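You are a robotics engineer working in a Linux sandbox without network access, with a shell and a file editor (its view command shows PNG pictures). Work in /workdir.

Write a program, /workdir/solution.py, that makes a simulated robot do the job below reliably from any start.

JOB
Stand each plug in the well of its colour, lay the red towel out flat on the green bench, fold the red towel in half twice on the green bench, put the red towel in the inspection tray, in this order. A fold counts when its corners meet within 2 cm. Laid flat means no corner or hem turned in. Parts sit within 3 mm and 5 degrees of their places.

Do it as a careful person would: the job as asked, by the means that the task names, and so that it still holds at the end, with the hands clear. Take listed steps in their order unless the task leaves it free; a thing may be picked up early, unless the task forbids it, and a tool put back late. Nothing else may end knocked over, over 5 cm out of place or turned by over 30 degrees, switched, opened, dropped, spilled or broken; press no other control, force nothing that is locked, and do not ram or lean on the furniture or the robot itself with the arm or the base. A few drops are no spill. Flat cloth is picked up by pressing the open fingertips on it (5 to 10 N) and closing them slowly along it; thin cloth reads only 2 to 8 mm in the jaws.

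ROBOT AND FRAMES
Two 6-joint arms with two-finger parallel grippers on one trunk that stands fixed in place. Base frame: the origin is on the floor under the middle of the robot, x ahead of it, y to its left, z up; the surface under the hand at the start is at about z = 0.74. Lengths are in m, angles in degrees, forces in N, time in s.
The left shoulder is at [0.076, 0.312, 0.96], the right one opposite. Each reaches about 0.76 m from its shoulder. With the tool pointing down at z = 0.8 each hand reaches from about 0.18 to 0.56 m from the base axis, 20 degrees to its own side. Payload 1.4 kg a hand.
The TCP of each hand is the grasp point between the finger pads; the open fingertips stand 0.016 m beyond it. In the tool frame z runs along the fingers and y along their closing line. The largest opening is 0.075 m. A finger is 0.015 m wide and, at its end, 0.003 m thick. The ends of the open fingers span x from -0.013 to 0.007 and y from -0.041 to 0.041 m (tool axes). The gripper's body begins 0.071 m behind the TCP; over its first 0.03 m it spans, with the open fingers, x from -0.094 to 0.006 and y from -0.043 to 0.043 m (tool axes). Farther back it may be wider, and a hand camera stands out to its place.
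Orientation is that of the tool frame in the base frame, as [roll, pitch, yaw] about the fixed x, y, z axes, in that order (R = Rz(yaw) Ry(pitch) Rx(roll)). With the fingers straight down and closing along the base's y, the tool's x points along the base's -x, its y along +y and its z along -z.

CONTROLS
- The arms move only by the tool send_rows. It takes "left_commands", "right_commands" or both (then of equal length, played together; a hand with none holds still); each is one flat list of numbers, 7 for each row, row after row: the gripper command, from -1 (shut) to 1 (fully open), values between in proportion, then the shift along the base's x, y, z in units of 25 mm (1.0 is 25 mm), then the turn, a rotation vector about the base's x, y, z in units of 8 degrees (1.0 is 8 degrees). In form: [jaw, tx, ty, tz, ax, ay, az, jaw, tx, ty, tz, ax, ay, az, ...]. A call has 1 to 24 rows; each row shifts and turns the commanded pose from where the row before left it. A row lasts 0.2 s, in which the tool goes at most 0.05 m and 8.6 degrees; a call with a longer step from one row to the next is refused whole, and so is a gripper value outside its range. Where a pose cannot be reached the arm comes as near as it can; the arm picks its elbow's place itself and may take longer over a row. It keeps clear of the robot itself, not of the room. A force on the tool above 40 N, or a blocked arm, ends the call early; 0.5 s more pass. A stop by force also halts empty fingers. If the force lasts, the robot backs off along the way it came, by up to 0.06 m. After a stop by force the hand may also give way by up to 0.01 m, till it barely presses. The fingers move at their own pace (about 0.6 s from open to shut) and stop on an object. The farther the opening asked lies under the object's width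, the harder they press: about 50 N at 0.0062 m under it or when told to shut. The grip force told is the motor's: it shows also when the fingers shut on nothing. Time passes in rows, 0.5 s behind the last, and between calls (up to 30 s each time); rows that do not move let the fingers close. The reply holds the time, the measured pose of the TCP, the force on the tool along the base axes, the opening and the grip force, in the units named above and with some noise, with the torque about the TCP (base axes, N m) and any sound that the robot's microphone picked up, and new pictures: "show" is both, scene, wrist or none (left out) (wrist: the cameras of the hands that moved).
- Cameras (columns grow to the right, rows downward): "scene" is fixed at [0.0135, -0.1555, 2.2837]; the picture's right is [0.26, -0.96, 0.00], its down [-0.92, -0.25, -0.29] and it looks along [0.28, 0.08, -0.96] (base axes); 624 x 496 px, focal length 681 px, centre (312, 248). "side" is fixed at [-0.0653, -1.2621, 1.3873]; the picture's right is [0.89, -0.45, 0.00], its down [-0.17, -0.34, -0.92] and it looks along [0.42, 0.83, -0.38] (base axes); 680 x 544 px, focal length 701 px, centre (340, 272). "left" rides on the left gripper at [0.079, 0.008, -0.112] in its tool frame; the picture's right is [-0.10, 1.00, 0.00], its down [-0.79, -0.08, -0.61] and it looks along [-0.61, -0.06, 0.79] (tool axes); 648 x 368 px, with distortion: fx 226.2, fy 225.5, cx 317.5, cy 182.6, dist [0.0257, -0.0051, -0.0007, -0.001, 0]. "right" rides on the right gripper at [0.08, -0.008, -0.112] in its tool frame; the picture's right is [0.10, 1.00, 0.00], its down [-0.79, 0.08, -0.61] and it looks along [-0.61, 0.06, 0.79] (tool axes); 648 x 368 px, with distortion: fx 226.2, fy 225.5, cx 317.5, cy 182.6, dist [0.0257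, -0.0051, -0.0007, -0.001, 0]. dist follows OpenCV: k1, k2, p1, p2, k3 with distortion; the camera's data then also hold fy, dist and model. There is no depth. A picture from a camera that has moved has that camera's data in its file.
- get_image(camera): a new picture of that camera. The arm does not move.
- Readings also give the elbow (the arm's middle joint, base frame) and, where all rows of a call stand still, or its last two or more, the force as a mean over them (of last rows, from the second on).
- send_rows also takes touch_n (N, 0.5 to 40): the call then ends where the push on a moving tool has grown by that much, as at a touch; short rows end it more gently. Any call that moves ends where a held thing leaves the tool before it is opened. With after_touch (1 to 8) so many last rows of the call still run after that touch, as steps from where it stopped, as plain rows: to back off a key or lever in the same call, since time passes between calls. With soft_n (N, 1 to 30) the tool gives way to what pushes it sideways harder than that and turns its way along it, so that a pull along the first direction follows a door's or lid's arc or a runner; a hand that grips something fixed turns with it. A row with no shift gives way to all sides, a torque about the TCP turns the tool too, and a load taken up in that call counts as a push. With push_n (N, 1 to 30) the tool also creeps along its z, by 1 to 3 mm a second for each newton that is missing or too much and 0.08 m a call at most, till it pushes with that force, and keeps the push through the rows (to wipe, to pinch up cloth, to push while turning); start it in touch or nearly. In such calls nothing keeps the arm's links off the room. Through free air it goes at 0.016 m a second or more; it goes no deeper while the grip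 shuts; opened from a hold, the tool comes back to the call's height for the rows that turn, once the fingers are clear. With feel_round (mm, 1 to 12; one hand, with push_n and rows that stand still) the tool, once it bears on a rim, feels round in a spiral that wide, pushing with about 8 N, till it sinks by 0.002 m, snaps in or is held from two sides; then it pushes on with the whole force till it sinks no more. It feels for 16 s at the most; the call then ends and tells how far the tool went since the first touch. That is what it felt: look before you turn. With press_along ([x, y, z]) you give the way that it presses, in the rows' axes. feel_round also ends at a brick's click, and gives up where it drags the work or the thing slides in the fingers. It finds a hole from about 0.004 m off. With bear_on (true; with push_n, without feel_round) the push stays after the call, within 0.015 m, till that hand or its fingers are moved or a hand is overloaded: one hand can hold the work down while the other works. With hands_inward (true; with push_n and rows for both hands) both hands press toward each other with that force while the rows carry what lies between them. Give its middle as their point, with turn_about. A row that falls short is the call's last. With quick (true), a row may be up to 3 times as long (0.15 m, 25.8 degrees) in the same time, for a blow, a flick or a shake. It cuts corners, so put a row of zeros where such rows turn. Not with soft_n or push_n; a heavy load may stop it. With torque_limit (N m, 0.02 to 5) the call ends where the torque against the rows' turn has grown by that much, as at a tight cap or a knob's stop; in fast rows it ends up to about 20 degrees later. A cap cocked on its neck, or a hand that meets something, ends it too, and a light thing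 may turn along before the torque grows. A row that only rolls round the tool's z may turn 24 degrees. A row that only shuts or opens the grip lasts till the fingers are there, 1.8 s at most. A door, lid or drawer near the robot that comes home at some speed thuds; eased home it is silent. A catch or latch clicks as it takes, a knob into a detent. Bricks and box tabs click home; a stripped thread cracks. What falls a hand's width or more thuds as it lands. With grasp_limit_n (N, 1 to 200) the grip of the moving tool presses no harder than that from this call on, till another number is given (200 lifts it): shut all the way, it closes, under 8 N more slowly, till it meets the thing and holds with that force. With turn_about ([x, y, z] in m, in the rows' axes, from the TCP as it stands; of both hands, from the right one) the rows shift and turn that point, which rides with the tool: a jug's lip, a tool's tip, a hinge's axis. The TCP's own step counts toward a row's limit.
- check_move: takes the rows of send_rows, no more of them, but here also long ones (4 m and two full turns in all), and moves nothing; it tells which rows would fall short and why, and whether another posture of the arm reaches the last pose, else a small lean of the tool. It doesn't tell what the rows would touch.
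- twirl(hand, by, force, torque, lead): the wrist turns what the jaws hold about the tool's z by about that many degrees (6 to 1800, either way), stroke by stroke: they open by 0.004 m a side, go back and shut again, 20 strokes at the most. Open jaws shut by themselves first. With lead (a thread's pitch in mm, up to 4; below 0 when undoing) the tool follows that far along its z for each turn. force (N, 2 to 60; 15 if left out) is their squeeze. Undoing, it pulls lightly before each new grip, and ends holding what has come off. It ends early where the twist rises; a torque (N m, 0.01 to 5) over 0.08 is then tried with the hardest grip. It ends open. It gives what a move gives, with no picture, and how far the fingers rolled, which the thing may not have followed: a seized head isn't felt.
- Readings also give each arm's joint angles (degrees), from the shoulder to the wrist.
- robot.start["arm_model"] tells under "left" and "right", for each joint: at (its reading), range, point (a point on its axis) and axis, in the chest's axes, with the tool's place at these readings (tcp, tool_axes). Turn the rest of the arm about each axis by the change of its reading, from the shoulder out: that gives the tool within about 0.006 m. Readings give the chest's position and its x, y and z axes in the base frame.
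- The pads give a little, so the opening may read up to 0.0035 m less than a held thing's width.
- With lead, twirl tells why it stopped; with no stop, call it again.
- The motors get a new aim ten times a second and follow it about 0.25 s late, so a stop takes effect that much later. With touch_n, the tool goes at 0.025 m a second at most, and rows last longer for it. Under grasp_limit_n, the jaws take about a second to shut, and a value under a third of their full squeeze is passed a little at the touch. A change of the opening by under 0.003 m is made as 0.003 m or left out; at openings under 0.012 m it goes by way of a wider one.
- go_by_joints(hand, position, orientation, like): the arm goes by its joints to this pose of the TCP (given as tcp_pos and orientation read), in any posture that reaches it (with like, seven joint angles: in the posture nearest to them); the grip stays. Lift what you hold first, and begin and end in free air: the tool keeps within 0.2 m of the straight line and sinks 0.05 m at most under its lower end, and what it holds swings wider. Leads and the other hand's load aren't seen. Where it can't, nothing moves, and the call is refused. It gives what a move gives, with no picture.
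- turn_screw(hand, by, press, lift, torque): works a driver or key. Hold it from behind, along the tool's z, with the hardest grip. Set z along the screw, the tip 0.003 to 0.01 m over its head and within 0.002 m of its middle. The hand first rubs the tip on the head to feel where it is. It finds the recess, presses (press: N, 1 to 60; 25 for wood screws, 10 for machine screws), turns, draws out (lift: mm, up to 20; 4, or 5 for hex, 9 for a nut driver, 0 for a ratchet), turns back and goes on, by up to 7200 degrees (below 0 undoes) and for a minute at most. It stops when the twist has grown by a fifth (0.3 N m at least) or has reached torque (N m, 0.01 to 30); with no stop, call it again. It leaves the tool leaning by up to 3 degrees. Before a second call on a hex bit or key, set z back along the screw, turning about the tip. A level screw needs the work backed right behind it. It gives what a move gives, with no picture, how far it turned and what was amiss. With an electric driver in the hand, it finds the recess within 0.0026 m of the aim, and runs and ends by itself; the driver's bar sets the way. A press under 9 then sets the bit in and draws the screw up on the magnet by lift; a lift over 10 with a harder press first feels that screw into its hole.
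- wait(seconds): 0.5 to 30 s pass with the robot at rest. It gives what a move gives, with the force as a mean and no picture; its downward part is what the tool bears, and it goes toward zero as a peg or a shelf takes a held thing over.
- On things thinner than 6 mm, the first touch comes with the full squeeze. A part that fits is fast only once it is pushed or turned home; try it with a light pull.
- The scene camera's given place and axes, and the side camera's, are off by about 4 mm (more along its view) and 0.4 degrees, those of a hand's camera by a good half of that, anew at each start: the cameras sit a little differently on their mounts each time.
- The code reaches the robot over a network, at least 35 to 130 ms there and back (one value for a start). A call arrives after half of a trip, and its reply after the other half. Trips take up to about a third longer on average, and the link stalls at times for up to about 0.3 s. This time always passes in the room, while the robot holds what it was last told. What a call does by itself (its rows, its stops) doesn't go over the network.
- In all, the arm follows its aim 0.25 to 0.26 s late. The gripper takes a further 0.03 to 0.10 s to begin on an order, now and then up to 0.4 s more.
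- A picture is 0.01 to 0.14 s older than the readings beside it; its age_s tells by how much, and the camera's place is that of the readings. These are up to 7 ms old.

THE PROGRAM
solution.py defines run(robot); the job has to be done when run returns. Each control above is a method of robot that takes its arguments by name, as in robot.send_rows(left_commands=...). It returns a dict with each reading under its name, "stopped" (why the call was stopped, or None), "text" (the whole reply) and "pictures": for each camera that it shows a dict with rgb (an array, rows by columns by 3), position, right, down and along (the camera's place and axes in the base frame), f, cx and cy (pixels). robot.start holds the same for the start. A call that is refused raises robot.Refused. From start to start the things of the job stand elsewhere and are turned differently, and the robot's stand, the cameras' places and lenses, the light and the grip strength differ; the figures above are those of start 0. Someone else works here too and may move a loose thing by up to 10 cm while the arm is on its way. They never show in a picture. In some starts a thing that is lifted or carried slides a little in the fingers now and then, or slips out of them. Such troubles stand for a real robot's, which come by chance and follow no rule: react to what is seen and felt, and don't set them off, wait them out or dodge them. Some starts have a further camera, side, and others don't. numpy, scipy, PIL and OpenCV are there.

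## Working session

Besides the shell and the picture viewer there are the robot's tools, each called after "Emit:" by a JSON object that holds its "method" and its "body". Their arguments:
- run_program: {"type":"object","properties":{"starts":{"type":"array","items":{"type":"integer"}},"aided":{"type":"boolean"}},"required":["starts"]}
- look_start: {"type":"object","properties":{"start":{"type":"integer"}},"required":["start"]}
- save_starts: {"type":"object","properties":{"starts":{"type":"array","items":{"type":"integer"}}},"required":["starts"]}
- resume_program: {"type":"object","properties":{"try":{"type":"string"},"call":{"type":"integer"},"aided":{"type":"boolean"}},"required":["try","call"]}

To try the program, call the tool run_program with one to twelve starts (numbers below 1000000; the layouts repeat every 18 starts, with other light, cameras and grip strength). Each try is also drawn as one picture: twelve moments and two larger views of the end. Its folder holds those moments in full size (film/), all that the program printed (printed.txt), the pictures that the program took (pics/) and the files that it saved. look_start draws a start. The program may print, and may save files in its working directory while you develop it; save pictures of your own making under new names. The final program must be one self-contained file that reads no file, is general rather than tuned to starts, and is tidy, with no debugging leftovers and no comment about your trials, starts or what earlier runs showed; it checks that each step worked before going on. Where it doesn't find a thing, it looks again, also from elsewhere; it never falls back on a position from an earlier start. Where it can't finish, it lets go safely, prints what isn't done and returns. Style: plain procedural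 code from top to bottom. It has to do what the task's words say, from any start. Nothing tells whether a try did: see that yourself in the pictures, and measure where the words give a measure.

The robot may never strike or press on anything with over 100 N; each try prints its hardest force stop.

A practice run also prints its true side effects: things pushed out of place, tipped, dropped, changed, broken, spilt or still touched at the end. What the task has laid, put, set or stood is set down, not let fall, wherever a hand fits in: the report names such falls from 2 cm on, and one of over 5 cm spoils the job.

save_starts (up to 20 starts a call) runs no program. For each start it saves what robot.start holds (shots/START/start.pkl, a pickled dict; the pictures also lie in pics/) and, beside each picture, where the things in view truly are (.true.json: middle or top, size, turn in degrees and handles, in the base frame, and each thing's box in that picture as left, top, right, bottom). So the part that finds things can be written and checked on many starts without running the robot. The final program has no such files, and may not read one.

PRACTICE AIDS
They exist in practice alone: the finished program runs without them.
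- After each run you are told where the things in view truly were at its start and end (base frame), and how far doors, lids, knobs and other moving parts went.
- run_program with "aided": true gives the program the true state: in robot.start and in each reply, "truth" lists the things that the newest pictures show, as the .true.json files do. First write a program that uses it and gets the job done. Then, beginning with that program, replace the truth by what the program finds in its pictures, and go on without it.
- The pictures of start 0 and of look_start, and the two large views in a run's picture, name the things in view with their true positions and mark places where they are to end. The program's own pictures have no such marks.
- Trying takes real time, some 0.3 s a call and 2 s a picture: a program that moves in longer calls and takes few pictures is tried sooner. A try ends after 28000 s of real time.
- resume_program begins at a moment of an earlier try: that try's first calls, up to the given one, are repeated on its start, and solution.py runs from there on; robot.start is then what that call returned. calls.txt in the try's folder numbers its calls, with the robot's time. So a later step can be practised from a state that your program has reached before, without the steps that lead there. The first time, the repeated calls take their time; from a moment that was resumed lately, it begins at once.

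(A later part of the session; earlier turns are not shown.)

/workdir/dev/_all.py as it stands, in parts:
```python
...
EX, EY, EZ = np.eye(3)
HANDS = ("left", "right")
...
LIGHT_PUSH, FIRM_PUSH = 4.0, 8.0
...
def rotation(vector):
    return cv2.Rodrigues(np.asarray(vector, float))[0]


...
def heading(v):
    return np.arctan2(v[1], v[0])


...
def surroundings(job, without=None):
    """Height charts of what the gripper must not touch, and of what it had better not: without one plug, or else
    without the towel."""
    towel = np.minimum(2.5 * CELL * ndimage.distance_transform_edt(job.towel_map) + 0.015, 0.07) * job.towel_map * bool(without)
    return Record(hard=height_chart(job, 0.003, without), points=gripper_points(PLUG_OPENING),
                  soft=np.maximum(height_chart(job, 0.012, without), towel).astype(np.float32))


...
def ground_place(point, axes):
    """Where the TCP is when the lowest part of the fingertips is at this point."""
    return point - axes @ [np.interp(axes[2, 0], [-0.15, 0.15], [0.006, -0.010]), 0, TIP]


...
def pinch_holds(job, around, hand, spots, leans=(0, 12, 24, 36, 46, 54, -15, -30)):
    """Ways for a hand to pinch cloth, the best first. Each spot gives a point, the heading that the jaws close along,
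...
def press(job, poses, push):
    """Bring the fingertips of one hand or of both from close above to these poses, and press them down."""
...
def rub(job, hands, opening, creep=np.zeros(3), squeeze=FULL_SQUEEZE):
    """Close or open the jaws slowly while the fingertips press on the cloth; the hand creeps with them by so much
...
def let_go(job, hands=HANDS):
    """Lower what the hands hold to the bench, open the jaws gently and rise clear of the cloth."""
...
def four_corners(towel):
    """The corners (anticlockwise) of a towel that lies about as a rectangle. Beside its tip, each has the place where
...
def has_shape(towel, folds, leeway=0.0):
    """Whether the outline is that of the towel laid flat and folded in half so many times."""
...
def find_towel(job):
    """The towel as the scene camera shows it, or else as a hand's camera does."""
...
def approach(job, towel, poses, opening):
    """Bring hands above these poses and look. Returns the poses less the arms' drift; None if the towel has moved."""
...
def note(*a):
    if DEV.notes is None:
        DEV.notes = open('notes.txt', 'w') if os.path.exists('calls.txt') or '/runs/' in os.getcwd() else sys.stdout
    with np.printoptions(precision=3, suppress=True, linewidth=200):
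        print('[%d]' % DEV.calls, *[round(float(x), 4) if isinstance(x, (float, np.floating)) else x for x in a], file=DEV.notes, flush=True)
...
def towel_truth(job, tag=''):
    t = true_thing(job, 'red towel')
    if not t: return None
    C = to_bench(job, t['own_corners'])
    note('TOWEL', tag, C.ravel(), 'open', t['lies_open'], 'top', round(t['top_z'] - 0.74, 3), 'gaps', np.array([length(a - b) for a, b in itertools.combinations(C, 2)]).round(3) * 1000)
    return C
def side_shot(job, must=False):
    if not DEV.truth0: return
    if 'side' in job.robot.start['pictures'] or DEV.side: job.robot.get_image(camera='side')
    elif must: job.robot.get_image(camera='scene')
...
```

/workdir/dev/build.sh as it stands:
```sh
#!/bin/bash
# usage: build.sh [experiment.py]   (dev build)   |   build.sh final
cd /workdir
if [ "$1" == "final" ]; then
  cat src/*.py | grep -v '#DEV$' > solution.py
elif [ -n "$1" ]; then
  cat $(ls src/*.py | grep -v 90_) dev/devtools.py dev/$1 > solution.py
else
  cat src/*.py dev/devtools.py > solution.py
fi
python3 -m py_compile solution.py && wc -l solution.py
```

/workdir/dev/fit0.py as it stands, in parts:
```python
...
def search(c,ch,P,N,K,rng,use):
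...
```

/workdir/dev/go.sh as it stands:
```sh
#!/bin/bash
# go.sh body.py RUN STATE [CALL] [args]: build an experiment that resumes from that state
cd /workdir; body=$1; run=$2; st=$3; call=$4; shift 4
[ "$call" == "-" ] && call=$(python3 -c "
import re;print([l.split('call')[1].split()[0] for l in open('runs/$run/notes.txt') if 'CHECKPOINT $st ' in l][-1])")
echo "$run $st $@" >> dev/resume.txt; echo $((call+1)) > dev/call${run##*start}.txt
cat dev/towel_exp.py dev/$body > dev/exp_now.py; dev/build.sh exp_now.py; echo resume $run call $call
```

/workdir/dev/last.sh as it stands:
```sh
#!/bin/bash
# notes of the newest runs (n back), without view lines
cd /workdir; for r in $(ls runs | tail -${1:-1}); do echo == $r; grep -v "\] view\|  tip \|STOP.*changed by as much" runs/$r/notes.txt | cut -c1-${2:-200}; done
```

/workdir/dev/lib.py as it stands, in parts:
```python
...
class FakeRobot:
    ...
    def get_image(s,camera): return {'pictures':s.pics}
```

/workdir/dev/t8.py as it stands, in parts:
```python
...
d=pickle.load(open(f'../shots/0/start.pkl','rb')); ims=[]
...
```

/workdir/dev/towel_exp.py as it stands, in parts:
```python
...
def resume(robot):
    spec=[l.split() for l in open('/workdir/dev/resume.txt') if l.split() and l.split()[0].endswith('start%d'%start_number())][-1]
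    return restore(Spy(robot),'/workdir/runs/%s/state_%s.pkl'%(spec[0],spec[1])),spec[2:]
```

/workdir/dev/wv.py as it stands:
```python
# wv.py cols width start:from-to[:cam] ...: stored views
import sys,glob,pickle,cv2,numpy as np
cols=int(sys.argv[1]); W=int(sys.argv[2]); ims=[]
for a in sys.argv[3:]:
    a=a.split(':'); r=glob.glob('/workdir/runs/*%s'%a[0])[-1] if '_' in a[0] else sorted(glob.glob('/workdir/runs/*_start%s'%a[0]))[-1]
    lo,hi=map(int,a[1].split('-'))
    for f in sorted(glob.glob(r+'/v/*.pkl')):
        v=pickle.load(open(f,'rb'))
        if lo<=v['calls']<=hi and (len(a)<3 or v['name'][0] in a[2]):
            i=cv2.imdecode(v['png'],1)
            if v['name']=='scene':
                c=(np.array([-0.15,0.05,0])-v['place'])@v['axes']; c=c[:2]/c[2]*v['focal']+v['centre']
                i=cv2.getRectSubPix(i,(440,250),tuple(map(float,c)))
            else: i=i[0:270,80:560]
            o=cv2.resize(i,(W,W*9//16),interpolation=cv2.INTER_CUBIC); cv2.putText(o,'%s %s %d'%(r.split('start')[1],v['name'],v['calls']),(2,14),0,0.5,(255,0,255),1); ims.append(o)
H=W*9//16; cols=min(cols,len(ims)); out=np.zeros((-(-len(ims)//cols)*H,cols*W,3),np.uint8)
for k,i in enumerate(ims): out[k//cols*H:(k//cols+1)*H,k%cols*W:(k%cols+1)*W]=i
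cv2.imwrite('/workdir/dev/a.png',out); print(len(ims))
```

View /workdir/dev/a.png

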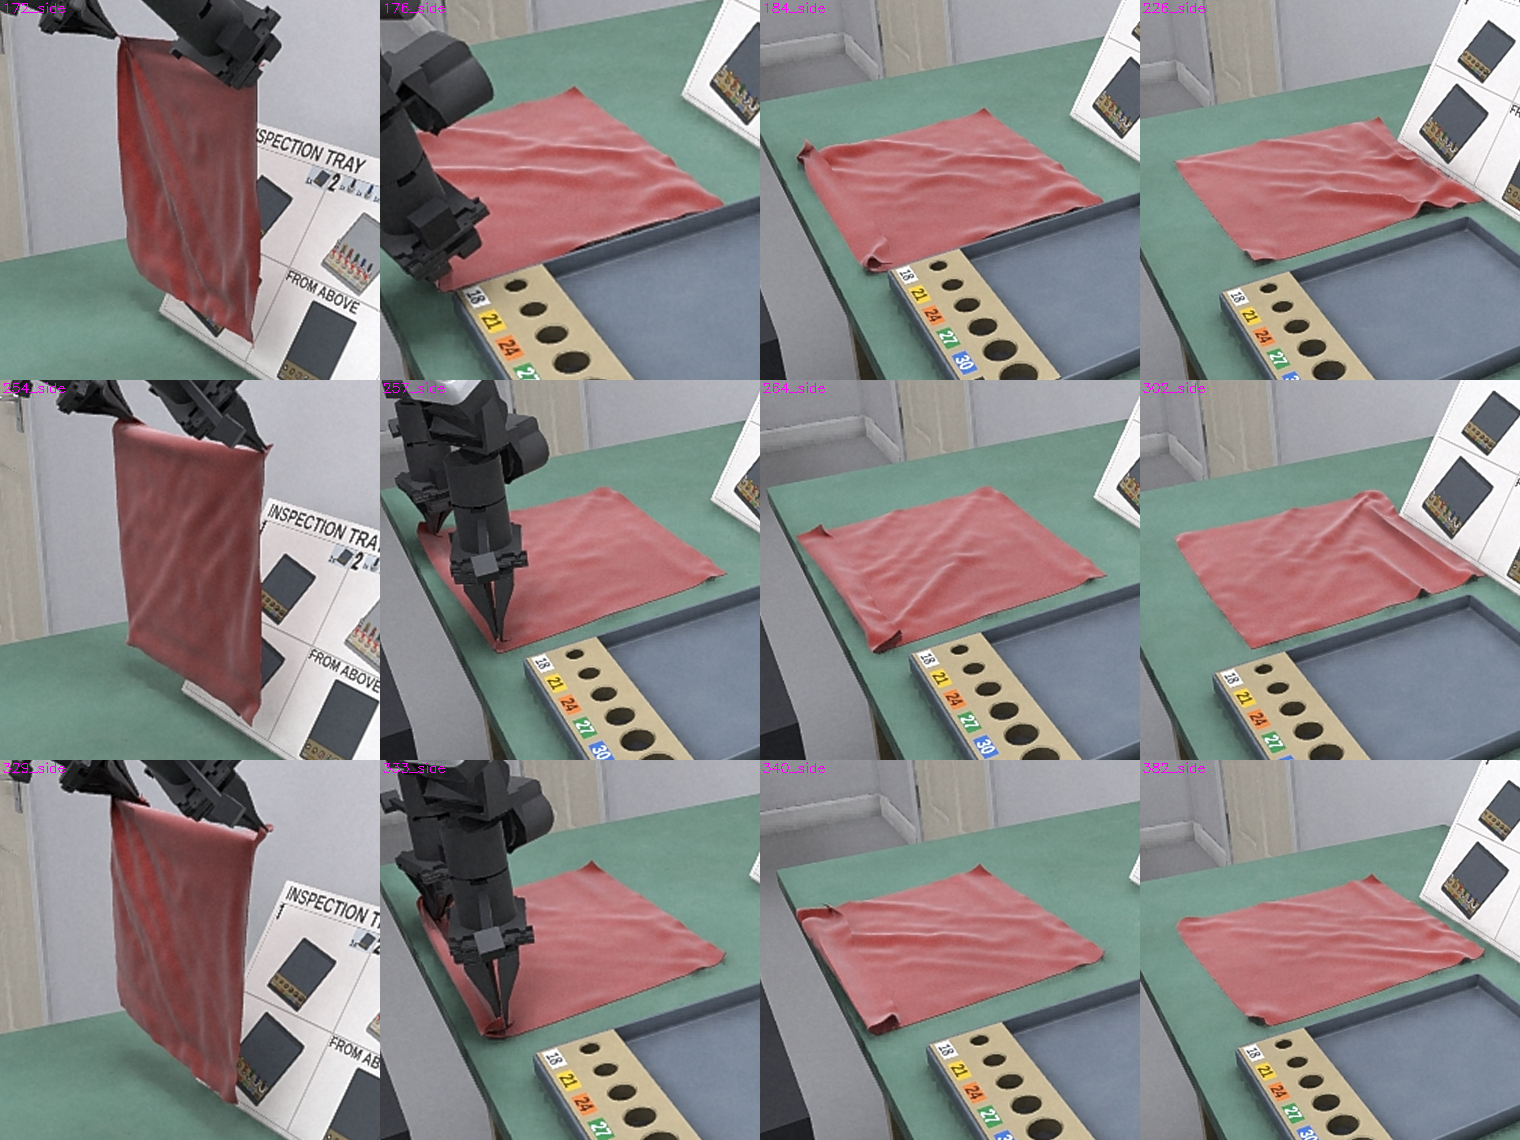

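```bash
cd /workdir; for s in 36 38 40 41 42 43 44 50 53; do grep "TOWEL look" runs/065_start$s/notes.txt | awk -v s=$s '{for(i=1;i<=NF;i++) if($i=="open") o=$(i+1); if(o>=0.93) printf "%s%s:%s ", s,$1,o}'; echo; done; python3 dev/lk.py 300 5 36:213 38:295,340 40:231,270,403 41:146,190 42:297 44:376 53:388
```

```text
36[213]:0.99 36[215]:0.99 36[406]:0.97 
38[209]:0.95 38[227]:0.95 38[295]:0.98 38[406]:0.94 
40[197]:0.97 40[231]:0.97 40[270]:0.93 40[355]:0.99 40[403]:1.0 
41[146]:0.96 
42[297]:0.97 42[299]:0.97 
43[274]:0.93 
44[192]:0.93 44[264]:0.94 44[341]:0.99 

53[354]:0.96 53[388]:0.99 
```

View /workdir/dev/a.png

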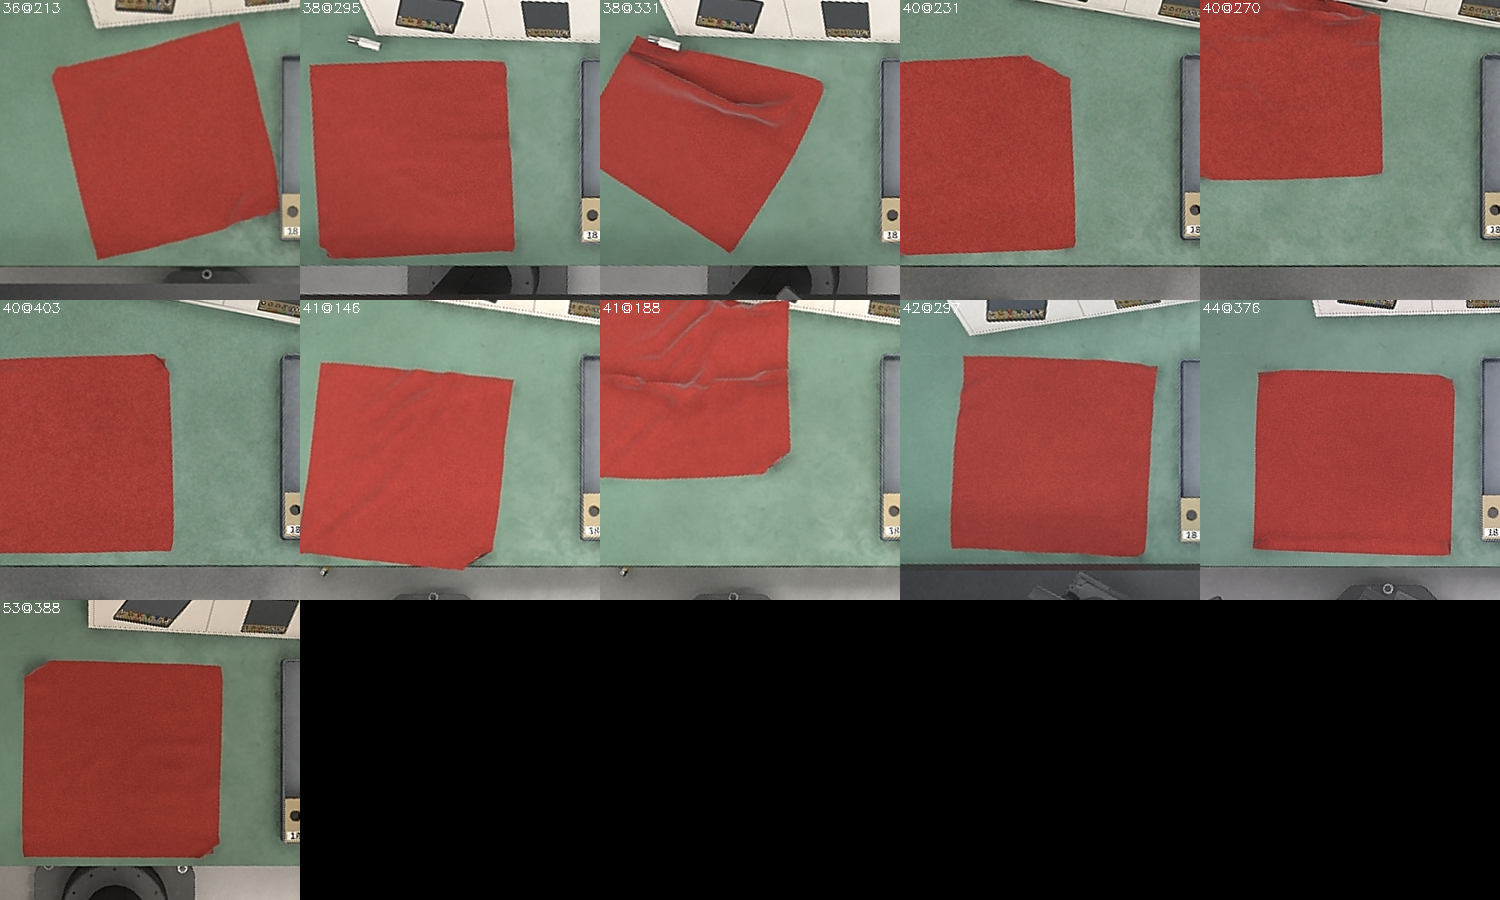

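```bash
cd /workdir; cat dev/towel_exp.py; cat > dev/t48_body.py <<'EOF'
def iron_corner(job, towel, corner, dip=0.04, start=None):
    missing = (corner.tip - corner.meeting) @ corner.inward
    pinned = corner.meeting + (start or np.clip(2 * missing + 0.022, 0.060, 0.075)) * corner.inward
    spot = Record(point=pinned - 0.036 * corner.inward, closing=heading(corner.inward), opening=0.072, cost=0.0)
    spot.opening = 0.03
    holds = sorted((hold for hand in HANDS for hold in pinch_holds(job, surroundings(job), hand, [spot])), key=lambda hold: hold.cost)
    hold = holds[0]
    axes = rotation(np.cross(corner.inward, EZ) * -dip) @ hold.axes
    note('IRON', hold.hand, hold.cost, missing, pinned)
    poses = approach(job, towel, {hold.hand: (ground_place(pinned - 0.007 * corner.inward, axes), axes)}, 0.014)
    press(job, poses, FIRM_PUSH)
    job.robot.get_image(camera=hold.hand); side_shot(job)
    rub(job, poses, 0.074, 0.5 * corner.inward)
    job.robot.get_image(camera=hold.hand); side_shot(job); towel_truth(job, 'ironed')
    let_go(job)
    job.robot.get_image(camera=hold.hand)
def run(robot):
    job,args=resume(robot)
    for k in range(int(args[0])):
        towel = find_towel(job)
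        corners = four_corners(towel)
        miss = [(c.tip - c.meeting) @ c.inward for c in corners]; note('missing', np.array(miss))
        if max(miss) < 0.007: break
        iron_corner(job, towel, corners[int(np.argmax(miss))])
    towel = find_towel(job); has_shape(towel, 0)
EOF
dev/go.sh t48_body.py 065_start41 s147 - 2
```

```text
def look(job,tag,wrist=False):
    view=look_at_bench(job); C=towel_truth(job,tag); side_shot(job); view.mask=job.towel_map
    if wrist:
        mid=at_height(map_place(np.argwhere(job.towel_map).mean(0)),0.0)
        h=min(HANDS,key=lambda h:length(arm_base(job,h)-mid)); out=heading(mid-arm_base(job,h))
        P=eased(job,h,*upright(job,h,mid+0.2*EZ-0.03*direction(out),out))
        if P: travel(job,h,*P,rest=1); hand_view(job,h)
    job.towel_map=job.towel_map&False
    return C,view
def resume(robot):
    spec=[l.split() for l in open('/workdir/dev/resume.txt') if l.split() and l.split()[0].endswith('start%d'%start_number())][-1]
    return restore(Spy(robot),'/workdir/runs/%s/state_%s.pkl'%(spec[0],spec[1])),spec[2:]
2500 solution.py
resume 065_start41 call 147
```

Emit:
{"method": "resume_program", "body": {"try": "065_start41", "call": 147, "aided": true}}

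```text
start 41: the program crashed; ended at 304 s after 22 calls; force stops 0; side effects: kt white on the floor; kt yellow on the floor; kt orange on the floor; kt green on the floor; kt blue on the floor; kt black on the floor; picture: runs/066_start41/film.png
truly, at the start (base frame, m): white setting plug middle [0.359, 0.187, 0.768], turned -33.0 degrees; yellow setting plug middle [0.316, 0.2, 0.768], turned -112.0 degrees; orange setting plug middle [0.542, 0.149, 0.768], turned 27.0 degrees; green setting plug middle [0.463, 0.13, 0.768], turned -95.0 degrees; blue setting plug middle [0.477, 0.247, 0.768], turned -91.0 degrees; black setting plug middle [0.356, 0.131, 0.768], turned -125.0 degrees; red towel middle [0.462, -0.087, 0.76], its own corners [[0.484, -0.096, 0.741], [0.523, -0.2, 0.755], [0.392, -0.033, 0.741], [0.467, 0.024, 0.741]], 21% lying open; green bench top [0.598, -0.18, 0.74], turned -90.0 degrees; inspection tray top [0.497, -0.47, 0.744], turned -90.0 degrees; inspection tray middle [0.458, -0.47, 0.752], turned -90.0 degrees
truly, at the end (base frame, m): white setting plug middle [0.026, 0.76, 0.009], turned -1.0 degrees; yellow setting plug middle [0.302, 0.302, 0.01], turned 57.0 degrees; orange setting plug middle [-0.176, 0.23, 0.011], turned -83.0 degrees; green setting plug middle [0.081, 0.516, 0.012], turned 130.0 degrees; black setting plug middle [0.153, 0.713, 0.013], turned -10.0 degrees; red towel middle [0.426, -0.029, 0.742], its own corners [[0.27, 0.165, 0.741], [0.616, 0.122, 0.741], [0.58, -0.228, 0.741], [0.234, -0.167, 0.756]], 96% lying open; green bench top [0.598, -0.18, 0.74], turned -90.0 degrees; inspection tray top [0.497, -0.47, 0.744], turned -90.0 degrees; inspection tray middle [0.458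, -0.47, 0.752], turned -90.0 degrees
Traceback (most recent call last):
  File "solution.py", line 2499, in run
    iron_corner(job, towel, corners[int(np.argmax(miss))])
    ~~~~~~~~~~~^^^^^^^^^^^^^^^^^^^^^^^^^^^^^^^^^^^^^^^^^^^
  File "solution.py", line 2482, in iron_corner
    hold = holds[0]
           ~~~~~^^^
IndexError: list index out of range
```

```bash
cd /workdir; dev/last.sh 1 220; python3 dev/tw.py 1 side,left,right 4 380
```

```text
== 066_start41
[149] TOWEL look [-0.328  0.345  0.001  0.018  0.302  0.001 -0.014 -0.046  0.001 -0.338  0.019  0.03 ] open 0.96 top 0.03 gaps [349. 501. 327. 349. 456. 332.]
[150] missing [0.006 0.002 0.033 0.005]
[150] IRON right 1.3118 0.0334 [-0.304  0.043  0.   ]
[153]   wrong 0.0
[162] pinched right [-0.333  0.037  0.018] F [2.8, 1.5, 7.7] w 0.0744 1.2  [-0.336  0.041  0.003]
[164] TOWEL ironed [-0.328  0.345  0.001  0.018  0.302  0.001 -0.018 -0.048  0.001 -0.36   0.018  0.017] open 0.95 top 0.017 gaps [349. 501. 329. 352. 473. 349.]
[168] TOWEL look [-0.328  0.345  0.001  0.018  0.302  0.001 -0.018 -0.048  0.001 -0.364  0.013  0.016] open 0.96 top 0.016 gaps [349. 501. 334. 352. 479. 352.]
[169] missing [0.007 0.002 0.01  0.008]
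9
```

View /workdir/dev/a.png

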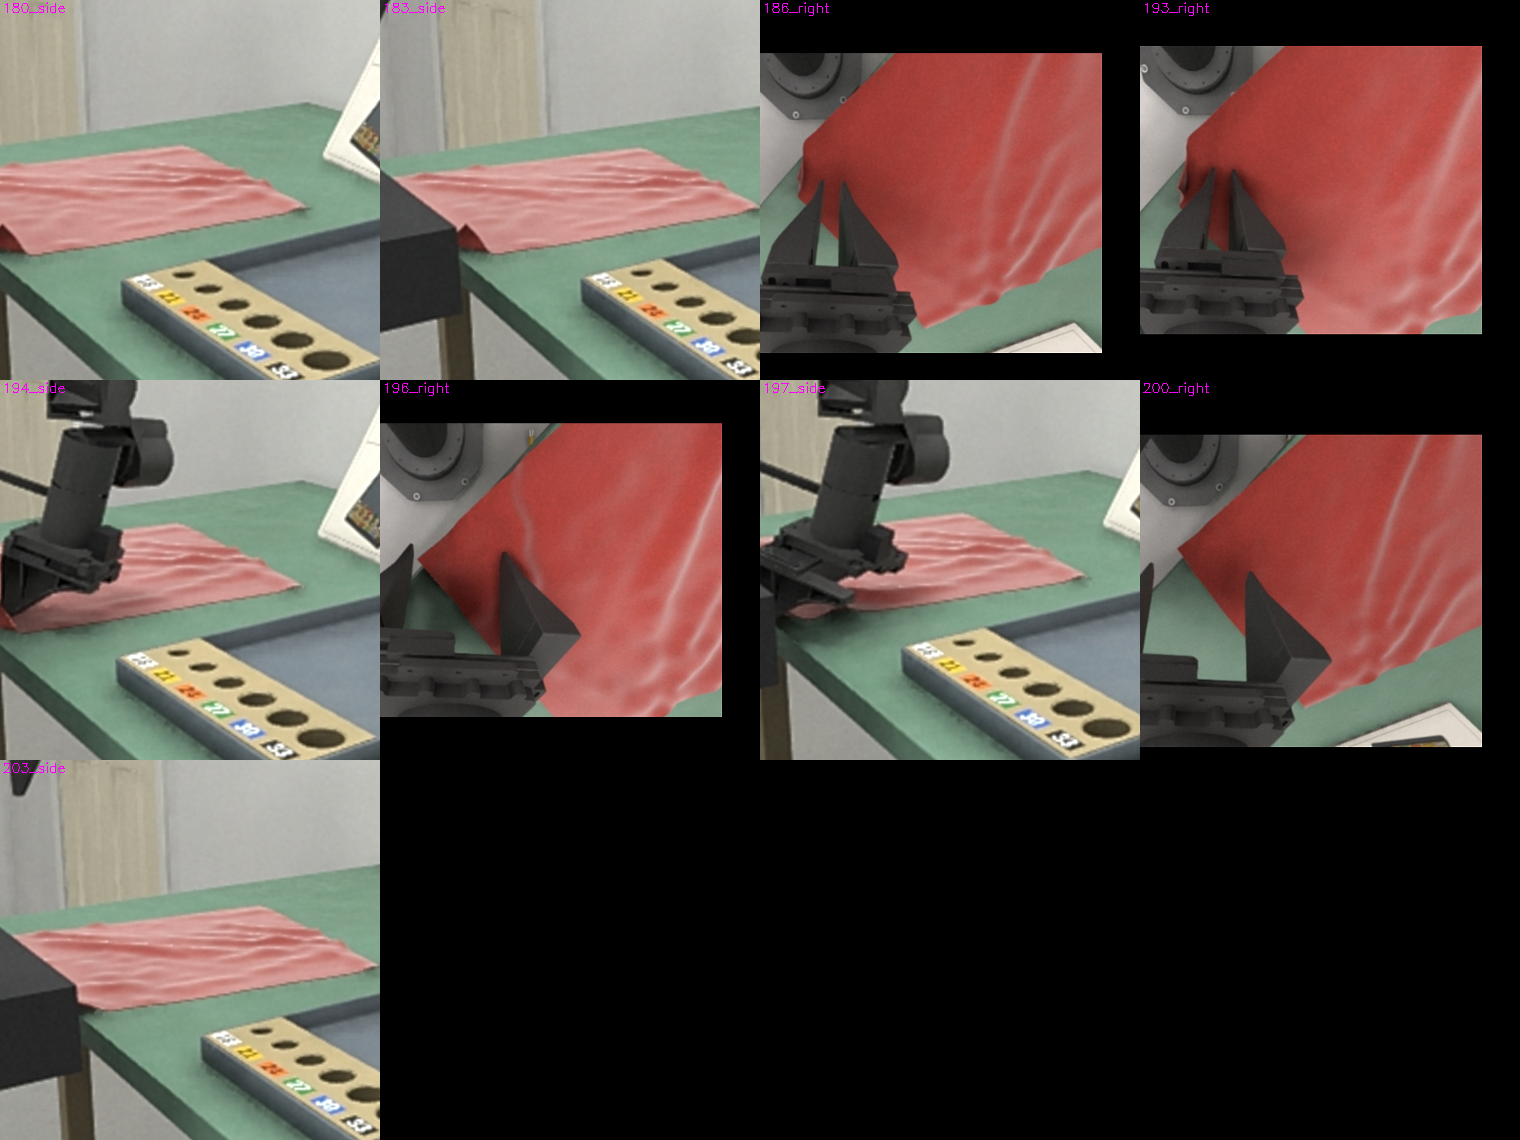

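```bash
cd /workdir; p(){ grep -v "\] view\|  tip \|STOP.*changed by as much\|wrong" runs/065_start$1/notes.txt | awk -F'[][]' '$2+0>='$2' && $2+0<='$3 | cut -c1-190; }; echo 43; p 43 300 375; echo 47; p 47 130 245; echo 48; p 48 95 185
```

```text
43
[305] pinched right [-0.063 -0.024  0.012] F [-3.2, -3.8, 8.2] w 0.0029 21.7  [-0.054 -0.019 -0.001]
[315]   taut 6 0.4204 [5.261 5.196]
[316] TOWEL hanging [ 0.024  0.     0.192  0.03   0.268  0.343  0.098  0.124  0.162  0.086 -0.142  0.292] open 0.19 top 0.386 gaps [308. 147. 184. 241. 417. 296.]
[319] TOWEL laid [-0.234  0.006  0.002 -0.354  0.295  0.033 -0.084  0.11   0.001 -0.292 -0.159  0.013] open 0.59 top 0.033 gaps [314. 183. 175. 329. 459. 340.]
[319]   tips [-0.319  0.302  0.007] [-0.308 -0.111  0.009]
[325] corner moved [0.002 0.002 0.   ]
[332] pinched left [-0.126  0.105  0.017] F [1.9, -0.5, 8.6] w 0.0 34.6  [-0.126  0.105  0.001]
[336] corner moved [-0.01   0.005  0.   ]
[342] pinched left [-0.14   0.109  0.017] F [2.9, -0.5, 9.5] w 0.0011 4.0  [-0.139  0.11   0.001]
[343] STOP stopped in row 3 (left hand): the held thing left the tool; the commanded pose is now the measured one
[346] corner moved [-0.023  0.015  0.   ]
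[352] pinched left [-0.169  0.124  0.017] F [3.2, -1.2, 9.6] w 0.0 26.1  [-0.168  0.124  0.001]
[356] corner moved None
[362] TOWEL look [-0.393 -0.292 -0.728 -0.411 -0.122 -0.693 -0.372  0.087 -0.734 -0.458 -0.172 -0.652] open 0.27 top -0.652 gaps [174. 380. 156. 217.  80. 285.]
[363] CHECKPOINT s363 call 363 clock 673.0
[363] DRAG
[363] SLIPPED Trouble('no edge of the towel can be reached')
[364] TOWEL look [-0.393 -0.292 -0.728 -0.411 -0.122 -0.693 -0.372  0.087 -0.734 -0.458 -0.172 -0.652] open 0.27 top -0.652 gaps [174. 380. 156. 217.  80. 285.]
[365] CHECKPOINT s365 call 365 clock 673.0
[365] DRAG
[365] SLIPPED Trouble('no edge of the towel can be reached')
[366] TOWEL look [-0.393 -0.292 -0.728 -0.411 -0.122 -0.693 -0.372  0.087 -0.734 -0.458 -0.172 -0.652] open 0.27 top -0.652 gaps [174. 380. 156. 217.  80. 285.]
[367] CHECKPOINT s367 call 367 clock 673.0
[367] DRAG
[367] SLIPPED Trouble('no edge of the towel can be reached')
[368] TOWEL look [-0.393 -0.292 -0.728 -0.411 -0.122 -0.693 -0.372  0.087 -0.734 -0.458 -0.172 -0.652] open 0.27 top -0.652 gaps [174. 380. 156. 217.  80. 285.]
[369] CHECKPOINT s369 call 369 clock 673.0
[369] DRAG
[369] SLIPPED Trouble('no edge of the towel can be reached')
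[370] TOWEL look [-0.393 -0.292 -0.728 -0.411 -0.122 -0.693 -0.372  0.087 -0.734 -0.458 -0.172 -0.652] open 0.27 top -0.652 gaps [174. 380. 156. 217.  80. 285.]
[371] CHECKPOINT s371 call 371 clock 673.0
[371] DRAG
[371] SLIPPED Trouble('no edge of the towel can be reached')
[372] TOWEL look [-0.393 -0.292 -0.728 -0.411 -0.122 -0.693 -0.372  0.087 -0.734 -0.458 -0.172 -0.652] open 0.27 top -0.652 gaps [174. 380. 156. 217.  80. 285.]
[373] CHECKPOINT s373 call 373 clock 673.0
[373] DRAG
[373] SLIPPED Trouble('no edge of the towel can be reached')
[374] TOWEL look [-0.393 -0.292 -0.728 -0.411 -0.122 -0.693 -0.372  0.087 -0.734 -0.458 -0.172 -0.652] open 0.27 top -0.652 gaps [174. 380. 156. 217.  80. 285.]
[375] CHECKPOINT s375 call 375 clock 673.0
[375] DRAG
[375] SLIPPED Trouble('no edge of the towel can be reached')
47
[135] pinched left [-0.165  0.133  0.018] F [3.1, -1.0, 10.1] w 0.0 44.5  [-0.164  0.133  0.002]
[139] corner moved [0.003 0.    0.   ]
[146] pinched left [-0.166  0.132  0.018] F [2.8, 0.0, 8.6] w 0.0022 12.7  [-0.165  0.132  0.002]
[155] STOP stopped in row 4 (left hand): the held thing left the tool; the commanded pose is now the measured one
[170]   taut 19 0.4992 [-0.134  1.231]
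[171] TOWEL hanging [ 0.072 -0.136  0.061  0.066 -0.238  0.369  0.078 -0.243  0.064  0.129 -0.253  0.004] open 0.12 top 0.381 gaps [325. 107. 142. 305. 371.  79.]
[174] TOWEL laid [-0.064 -0.034  0.014 -0.314 -0.136  0.017 -0.071 -0.222  0.01   0.026 -0.265  0.002] open 0.4 top 0.052 gaps [270. 188. 248. 258. 364. 106.]
[174]   tips [-0.315  0.382  0.01 ] [-0.311 -0.115  0.014]
[180] TOWEL look [-0.064 -0.034  0.014 -0.307 -0.123  0.042 -0.07  -0.221  0.007  0.026 -0.265  0.002] open 0.41 top 0.049 gaps [260. 187. 248. 259. 364. 106.]
[181] CHECKPOINT s181 call 181 clock 342.8
[181] DRAG
[185] corner moved [-0.003  0.011  0.   ]
[189] pinched right [-0.304 -0.122  0.018] F [-2.0, -1.1, 11.2] w 0.0022 57.9  [-0.304 -0.122  0.002]
[196] TOWEL dragged [-0.239  0.018  0.008 -0.149 -0.155  0.075 -0.19   0.005  0.001 -0.104  0.233  0.005] open 0.35 top 0.075 gaps [206.  51. 254. 181. 397. 244.]
[196]   end [-0.1    0.228  0.   ] 0.3945 0.6768
[199] corner moved [-0.002  0.003  0.   ]
[203] pinched left [-0.092  0.208  0.018] F [-0.9, 1.7, 10.6] w 0.0018 57.6  [-0.088  0.209  0.003]
[219]   taut 12 0.492 [4.902 4.506]
[220] TOWEL hanging [-0.021  0.073  0.193  0.034 -0.168  0.373  0.02   0.057  0.164  0.045  0.321  0.354] open 0.24 top 0.38 gaps [306.  53. 303. 307. 489. 326.]
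[223] TOWEL laid [-0.27   0.125  0.001 -0.294 -0.108  0.034 -0.237  0.109  0.01  -0.318  0.372  0.014] open 0.3 top 0.039 gaps [237.  38. 252. 226. 481. 275.]
[223]   tips [-0.315  0.374  0.007] [-0.308 -0.116  0.009]
[232] TOWEL look [-0.323  0.474 -0.739 -0.34   0.294 -0.739 -0.29   0.437 -0.732 -0.418  0.63  -0.739] open 0.27 top -0.683 gaps [181.  50. 183. 152. 345. 232.]
[233] CHECKPOINT s233 call 233 clock 441.5
[233] DRAG
[233] SLIPPED Trouble('no edge of the towel can be reached')
[234] TOWEL look [-0.323  0.474 -0.739 -0.34   0.294 -0.739 -0.29   0.437 -0.732 -0.418  0.63  -0.739] open 0.27 top -0.683 gaps [181.  50. 183. 152. 345. 232.]
[235] CHECKPOINT s235 call 235 clock 441.5
[235] DRAG
[235] SLIPPED Trouble('no edge of the towel can be reached')
[236] TOWEL look [-0.323  0.474 -0.739 -0.34   0.294 -0.739 -0.29   0.437 -0.732 -0.418  0.63  -0.739] open 0.27 top -0.683 gaps [181.  50. 183. 152. 345. 232.]
[237] CHECKPOINT s237 call 237 clock 441.5
[237] DRAG
[237] SLIPPED Trouble('no edge of the towel can be reached')
[238] TOWEL look [-0.323  0.474 -0.739 -0.34   0.294 -0.739 -0.29   0.437 -0.732 -0.418  0.63  -0.739] open 0.27 top -0.683 gaps [181.  50. 183. 152. 345. 232.]
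[239] CHECKPOINT s239 call 239 clock 441.5
[239] DRAG
[239] SLIPPED Trouble('no edge of the towel can be reached')
[240] TOWEL look [-0.323  0.474 -0.739 -0.34   0.294 -0.739 -0.29   0.437 -0.732 -0.418  0.63  -0.739] open 0.27 top -0.683 gaps [181.  50. 183. 152. 345. 232.]
[241] CHECKPOINT s241 call 241 clock 441.5
[241] DRAG
[241] SLIPPED Trouble('no edge of the towel can be reached')
[242] TOWEL look [-0.323  0.474 -0.739 -0.34   0.294 -0.739 -0.29   0.437 -0.732 -0.418  0.63  -0.739] open 0.27 top -0.683 gaps [181.  50. 183. 152. 345. 232.]
[243] CHECKPOINT s243 call 243 clock 441.5
[243] DRAG
[243] SLIPPED Trouble('no edge of the towel can be reached')
[244] TOWEL look [-0.323  0.474 -0.739 -0.34   0.294 -0.739 -0.29   0.437 -0.732 -0.418  0.63  -0.739] open 0.27 top -0.683 gaps [181.  50. 183. 152. 345. 232.]
[245] CHECKPOINT s245 call 245 clock 441.5
[245] DRAG
[245] SLIPPED Trouble('no edge of the towel can be reached')
48
[96] corner moved None
[99] TOWEL look [-0.115  0.152  0.001 -0.075  0.042  0.015 -0.229  0.17   0.001 -0.226  0.241  0.001] open 0.26 top 0.058 gaps [118. 115. 142. 201. 250.  71.]
[100] CHECKPOINT s100 call 100 clock 163.7
[100] DRAG
[103] corner moved [0.001 0.003 0.   ]
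[110] pinched left [-0.237  0.219  0.017] F [0.9, 0.8, 9.3] w 0.0017 41.5  [-0.237  0.218  0.001]
[117] TOWEL dragged [-0.096  0.255  0.001 -0.168 -0.055  0.005 -0.12   0.21   0.001 -0.157  0.412  0.051] open 0.56 top 0.057 gaps [318.  51. 176. 269. 469. 211.]
[117]   end [-0.167 -0.05   0.   ] 0.4635 0.1454
[120] corner moved [-0.    -0.002  0.   ]
[127] pinched right [-0.172 -0.029  0.017] F [-2.0, -2.7, 9.5] w 0.0017 46.8  [-0.172 -0.028  0.001]
[139]   taut 8 0.5201 [4.595 4.704]
[140] TOWEL hanging [ 0.048  0.11   0.146 -0.001 -0.148  0.315  0.005  0.115  0.094  0.011  0.371  0.31 ] open 0.32 top 0.325 gaps [312.  68. 310. 344. 519. 335.]
[143] TOWEL laid [-0.141  0.181  0.001 -0.307 -0.115  0.021 -0.183  0.145  0.016 -0.312  0.402  0.006] open 0.51 top 0.066 gaps [340.  57. 279. 288. 517. 288.]
[143]   tips [-0.315  0.403  0.005] [-0.31  -0.116  0.008]
[149] corner moved [0.004 0.007 0.   ]
[155] pinched left [-0.18   0.155  0.017] F [3.3, -0.2, 9.0] w 0.002 20.3  [-0.18   0.155  0.001]
[157] STOP stopped in row 7 (left hand): the held thing left the tool; the commanded pose is now the measured one
[157] SLIPPED Slipped('it slipped out of the left hand')
[164] TOWEL look [-0.325 -0.065 -0.739 -0.254 -0.027 -0.739 -0.287 -0.274 -0.728 -0.378 -0.327 -0.739] open 0.35 top -0.695 gaps [ 81. 213. 267. 249. 325. 106.]
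```

```bash
cd /workdir; python3 dev/wv.py 4 380 47:200-233 48:120-165 43:302-362; sed -n '222,234p' runs/065_start47/calls.txt | cut -c1-200
```

```text
12
222 427.2 s send_rows
223 427.3 s get_image
224 429.1 s send_rows
225 431.4 s send_rows
226 433.2 s send_rows
227 433.3 s get_image
228 435.6 s send_rows
229 438.1 s send_rows
230 439.9 s send_rows
231 441.5 s send_rows
232 441.6 s get_image
233 441.9 s get_image
234 442.4 s get_image
```

View /workdir/dev/a.png

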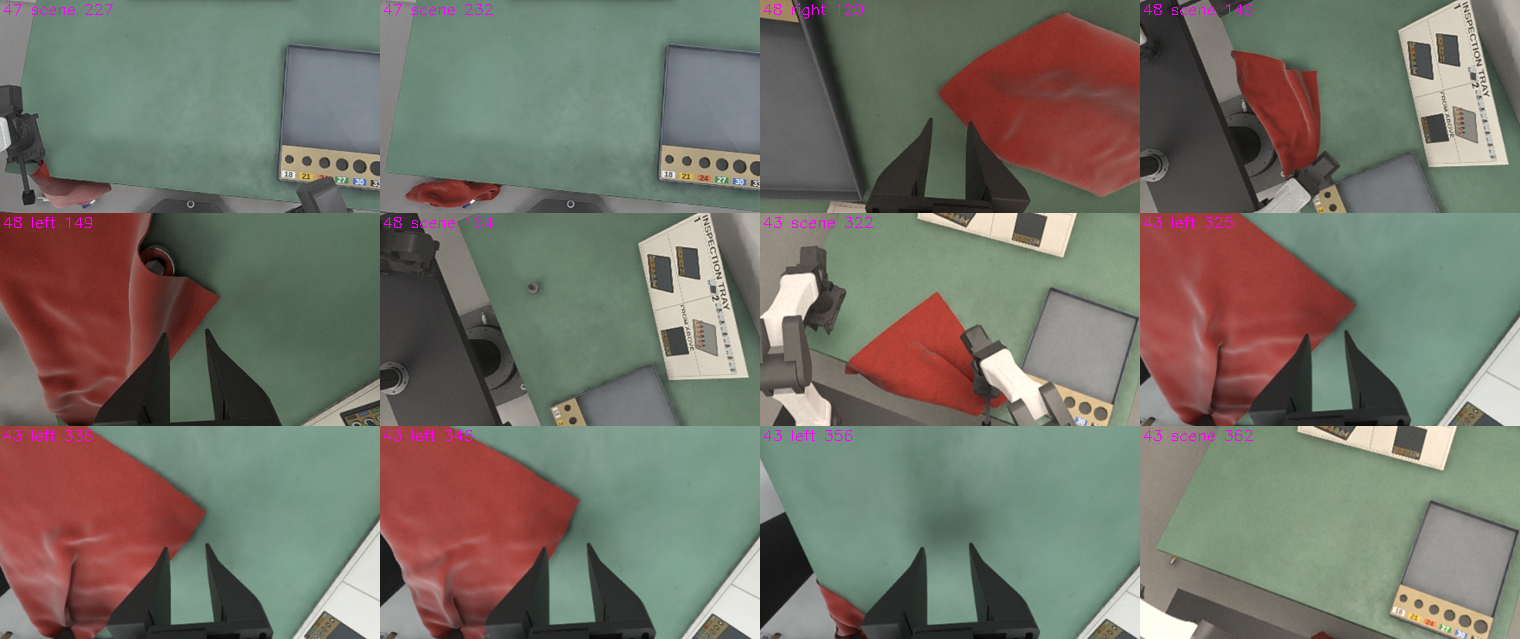

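```bash
cd /workdir; grep -l top_only dev/src_*/* ; ls -d runs/0[4-6]* | sed 's/runs.//' | cut -c1-3 | uniq -c | awk '$1>1' | tr '\n' ' '; echo; python3 - <<'EOF'
import re,glob,numpy as np
for r in sorted(glob.glob('runs/06[45]_*')+glob.glob('runs/04*_*')+glob.glob('runs/03*_*')):
    try: L=open(r+'/notes.txt').read().split('\n')
    except: continue
    out=[];st=None
    for l in L:
        if l.endswith('DRAG'): st=[];out.append(st)
        if l.endswith('BY HEM') or l.endswith('COMB') or 'FOLD' in l: st=None
        if st is not None and 'TOWEL laid' in l:
            g=np.array(re.findall(r'gaps \[(.*)\]',l)[0].split(),float); o=float(re.findall(r'open ([\d.]+)',l)[0])
            C=np.array(re.findall(r'laid \[(.*?)\]',l)[0].split(),float).reshape(4,3)
            st.append('%.2f(%d,x%d)'%(o,g.min(),C[:,0].max()*1000))
    if out: print(r[5:],' | '.join(' '.join(s) for s in out if s))
EOF
```

```text
dev/src_0950/70_cloth_moves.py
dev/src_0950/74_spread.py
dev/src_1005/70_cloth_moves.py
dev/src_1005/74_spread.py
dev/src_1120/70_cloth_moves.py
dev/src_1120/74_spread.py
dev/src_sweep/70_cloth_moves.py
dev/src_sweep/74_spread.py
     12 064      12 065 
064_start22 0.43(109,x-107) 0.74(246,x-22) | 0.38(15,x-147) 0.40(4,x-37) | 0.37(172,x-150) 0.87(273,x-4)
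064_start23 0.56(138,x-67) 0.85(288,x1) | 0.52(72,x-146) | 0.43(41,x-107) 0.88(285,x12)
064_start24 0.62(144,x-39) 0.69(161,x-25) | 0.48(122,x-51) 0.42(137,x-60) | 0.42(109,x-108) 0.78(243,x-16) | 0.42(5,x-151) 0.83(293,x14)
064_start25 0.48(160,x-93) 0.82(266,x-6) | 0.48(36,x-108) 0.70(198,x-43)
064_start26 0.60(119,x-72) 0.81(233,x-12)
064_start27 0.57(72,x-89) | 0.42(10,x-117) 0.86(267,x1)
064_start29 0.69(178,x-54) | 0.42(36,x-109) 0.39(21,x-38) | 0.54(96,x-97) 0.81(252,x-17)
064_start30 0.38(8,x-133) 0.76(208,x-27) | 0.40(51,x-117) 0.63(191,x-27) | 0.41(26,x-130)
064_start31 0.45(94,x-125) 0.69(142,x-52) | 0.41(32,x-130) 0.42(17,x-35)
064_start32 0.53(65,x-102) 0.82(254,x-25) | 0.45(15,x-123) 0.43(33,x-32) | 0.45(12,x-133) 0.84(267,x-27) | 0.46(23,x-150) 0.73(190,x-30)
064_start35 0.46(71,x-117) 0.87(283,x3) | 0.51(61,x-104) 0.82(254,x-6)
064_start37 0.45(19,x-99) 0.85(262,x-5)
065_start36 0.46(88,x-110) 0.83(256,x-20) | 0.57(121,x-103) 0.84(272,x-20)
065_start38 0.44(112,x-118) 0.86(272,x-21)
065_start40 0.47(47,x-118) 0.88(233,x4)
065_start41 0.42(108,x-83) 0.89(282,x17)
065_start42 0.39(98,x-120) 0.26(51,x-28) | 0.47(174,x-104) 0.71(166,x-6)
065_start43 0.84(258,x-31) 0.44(78,x-127) | 0.45(45,x-95) 0.77(230,x-24) | 0.59(175,x-84)
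065_start44 0.39(98,x-93) 0.83(276,x-12)
065_start47 0.41(71,x-126) 0.40(106,x26) | 0.30(38,x-237)
065_start48 0.51(57,x-141)
065_start50 0.50(108,x-84) 0.41(185,x21) | 0.39(29,x-143) 0.84(275,x-33)
065_start53 0.46(87,x-121) 0.85(244,x7)
```

```bash
cd /workdir; python3 - <<'EOF'
import re,glob,numpy as np
for r in sorted(glob.glob('runs/0[3-6]*_*')):
    try: L=open(r+'/notes.txt').read().split('\n')
    except: continue
    i=0
    while i<len(L):
        m=re.search(r'\] FOLD (\d)',L[i])
        if m:
            prev=[l for l in L[:i] if 'TOWEL look' in l]
            j=i+1; w=[];res=None;mid=''
            while j<len(L) and not re.search(r'\] FOLD \d',L[j]):
                k=re.search(r'(pinched|carried) (\w).* w ([\d.]+) ([\d.]+)',L[j])
                if k: w.append('%s%s %.1f/%d'%(k[1][0],k[2],float(k[3])*1000,float(k[4])))
                if 'TOWEL look' in L[j]: res=L[j];break
                j+=1
            g=lambda l:re.findall(r'gaps \[(.*)\]',l)[0].replace('.','') if l else ''
            gs=lambda l:[x for x in map(int,g(l).split()) if x<130]
            print(r[5:],'F',m[1],gs(prev[-1]) if prev else '',' '.join(w[:6]),'->',gs(res))
        i+=1
EOF
grep "start5" dev/resume.txt | tail -22 | cut -c1-200
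```

```text
038_start5 F 1 [9, 8]  -> []
039_start5 F 1 [9, 8]  -> [9, 8]
039_start5 F 1 [9, 8] pl 3.2/38 pr 10.5/32 -> [125, 72, 16, 116, 76]
053_start5 F 1 [9, 8] pl 4.9/12 pr 8.8/34 -> [92, 62, 25, 91, 94, 86]
054_start5 F 1 [9, 8] pl 14.5/2 pr 16.3/2 -> [115, 76, 26, 77, 113, 93]
056_start5 F 1 [9, 8]  -> [9, 8]
056_start5 F 1 [9, 8]  -> [9, 8]
056_start5 F 1 [9, 8]  -> []
057_start5 F 1 [9, 8] pl 8.8/34 pr 10.4/33 pl 62.2/0 pr 61.7/0 pl 4.6/2 pr 4.8/3 -> []
058_start5 F 1 [9, 8] pl 4.3/2 pr 8.8/32 pl 62.1/0 pr 61.7/0 pl 3.9/3 pr 3.7/36 -> [31, 14, 14, 37, 43, 11]
061_start5 F 1 [9, 8] pl 1.5/35 pr 2.6/35 cl 1.5/35 cr 2.6/34 cl 1.4/35 cr 2.6/34 -> [28, 47, 23, 40, 14, 52]
063_start5 F 1 [9, 8] pl 5.1/5 pr 4.4/9 cl 4.1/7 cr 4.1/7 cl 4.1/8 cr 4.3/8 -> [18, 15, 10, 4, 10, 9]
064_start23 F 0 [] pl 1.7/56 pr 2.0/8 cl 1.7/56 cr 2.0/8 cl 1.7/57 cr 2.0/7 -> [3, 13]
064_start23 F 1 [4, 13] pl 4.3/7 pr 4.0/2 cl 4.3/6 cr 3.6/0 cl 4.3/6 cr 3.6/0 -> [94, 74, 89, 17]
064_start26 F 0 [] pl 1.9/15 pr 2.2/5 cl 1.6/16 cr 1.9/4 cl 1.6/16 cr 1.9/4 -> [6, 29]
064_start26 F 1 [7, 29] pl 3.8/1 pr 10.8/39 pl 53.5/0 pr 53.5/0 pl 3.8/6 pr 11.1/32 -> [18, 32, 46, 31, 42, 15]
065_start36 F 0 [] pl 6.0/23 pr 1.7/26 cl 1.9/25 cr 1.5/25 cl 1.9/25 cr 1.5/24 -> [14, 32]
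065_start36 F 1 [13, 31] pl 5.8/17 pr 12.6/11 cl 3.9/13 cr 11.4/14 cl 3.9/13 cr 11.6/15 -> [80, 119, 107, 100, 35]
065_start42 F 0 [] pl 2.3/28 pr 1.5/35 cl 2.3/29 cr 1.5/34 cl 2.3/28 cr 1.5/35 -> [26, 9]
065_start42 F 1 [13, 9] pl 4.2/15 pr 12.6/13 cl 4.2/14 cr 12.4/11 cl 4.2/14 cr 12.4/11 -> [81, 85, 9, 63, 82, 91]
039_start5 f2 kind=pleat sh=9 inl=16 inr=24
039_start5 f2 kind=pleat sh=9 inl=16 inr=24 op=60 push=10 lay=low
039_start5 f2 kind=pleat sh=9 inl=16 inr=24 op=42 push=8 lay=low go=220 wipe=15
039_start5 f2 kind=pleat sh=9 inl=16 inr=24 op=60 push=10 lay=brush
039_start5 f2 short=30
039_start5 f2 short=30 slide=18 rev=1 inl=10 inr=16
039_start5 f2 slide=34 rev=1
039_start5 f2 ang=0
039_start5 f2 kind=pleat sh=9 inl=16 inr=24 op=60 push=8 lay=low ws=36,18,10,5 wrist=1
039_start5 f2 2 force
039_start5 f2 2 force
039_start5 f2 49,5.7,4.5,8 72,5.7,4.5,8 49,9,4.5,8 72,9,4.5,8 49,2.5,4.5,8 72,2.5,4.5,8 49,0,4.5,8 72,0,4.5,8
039_start5 f2 2 force
039_start5 f2 2 force
039_start5 f2 2 force
039_start5 f2 
039_start5 f2 
039_start5 f2 2 force DEV.last=3
039_start5 f2 2 force DEV.last=3
039_start5 f2 
039_start5 f2 2 force DEV.last=3
058_start5 f4 4 force
```

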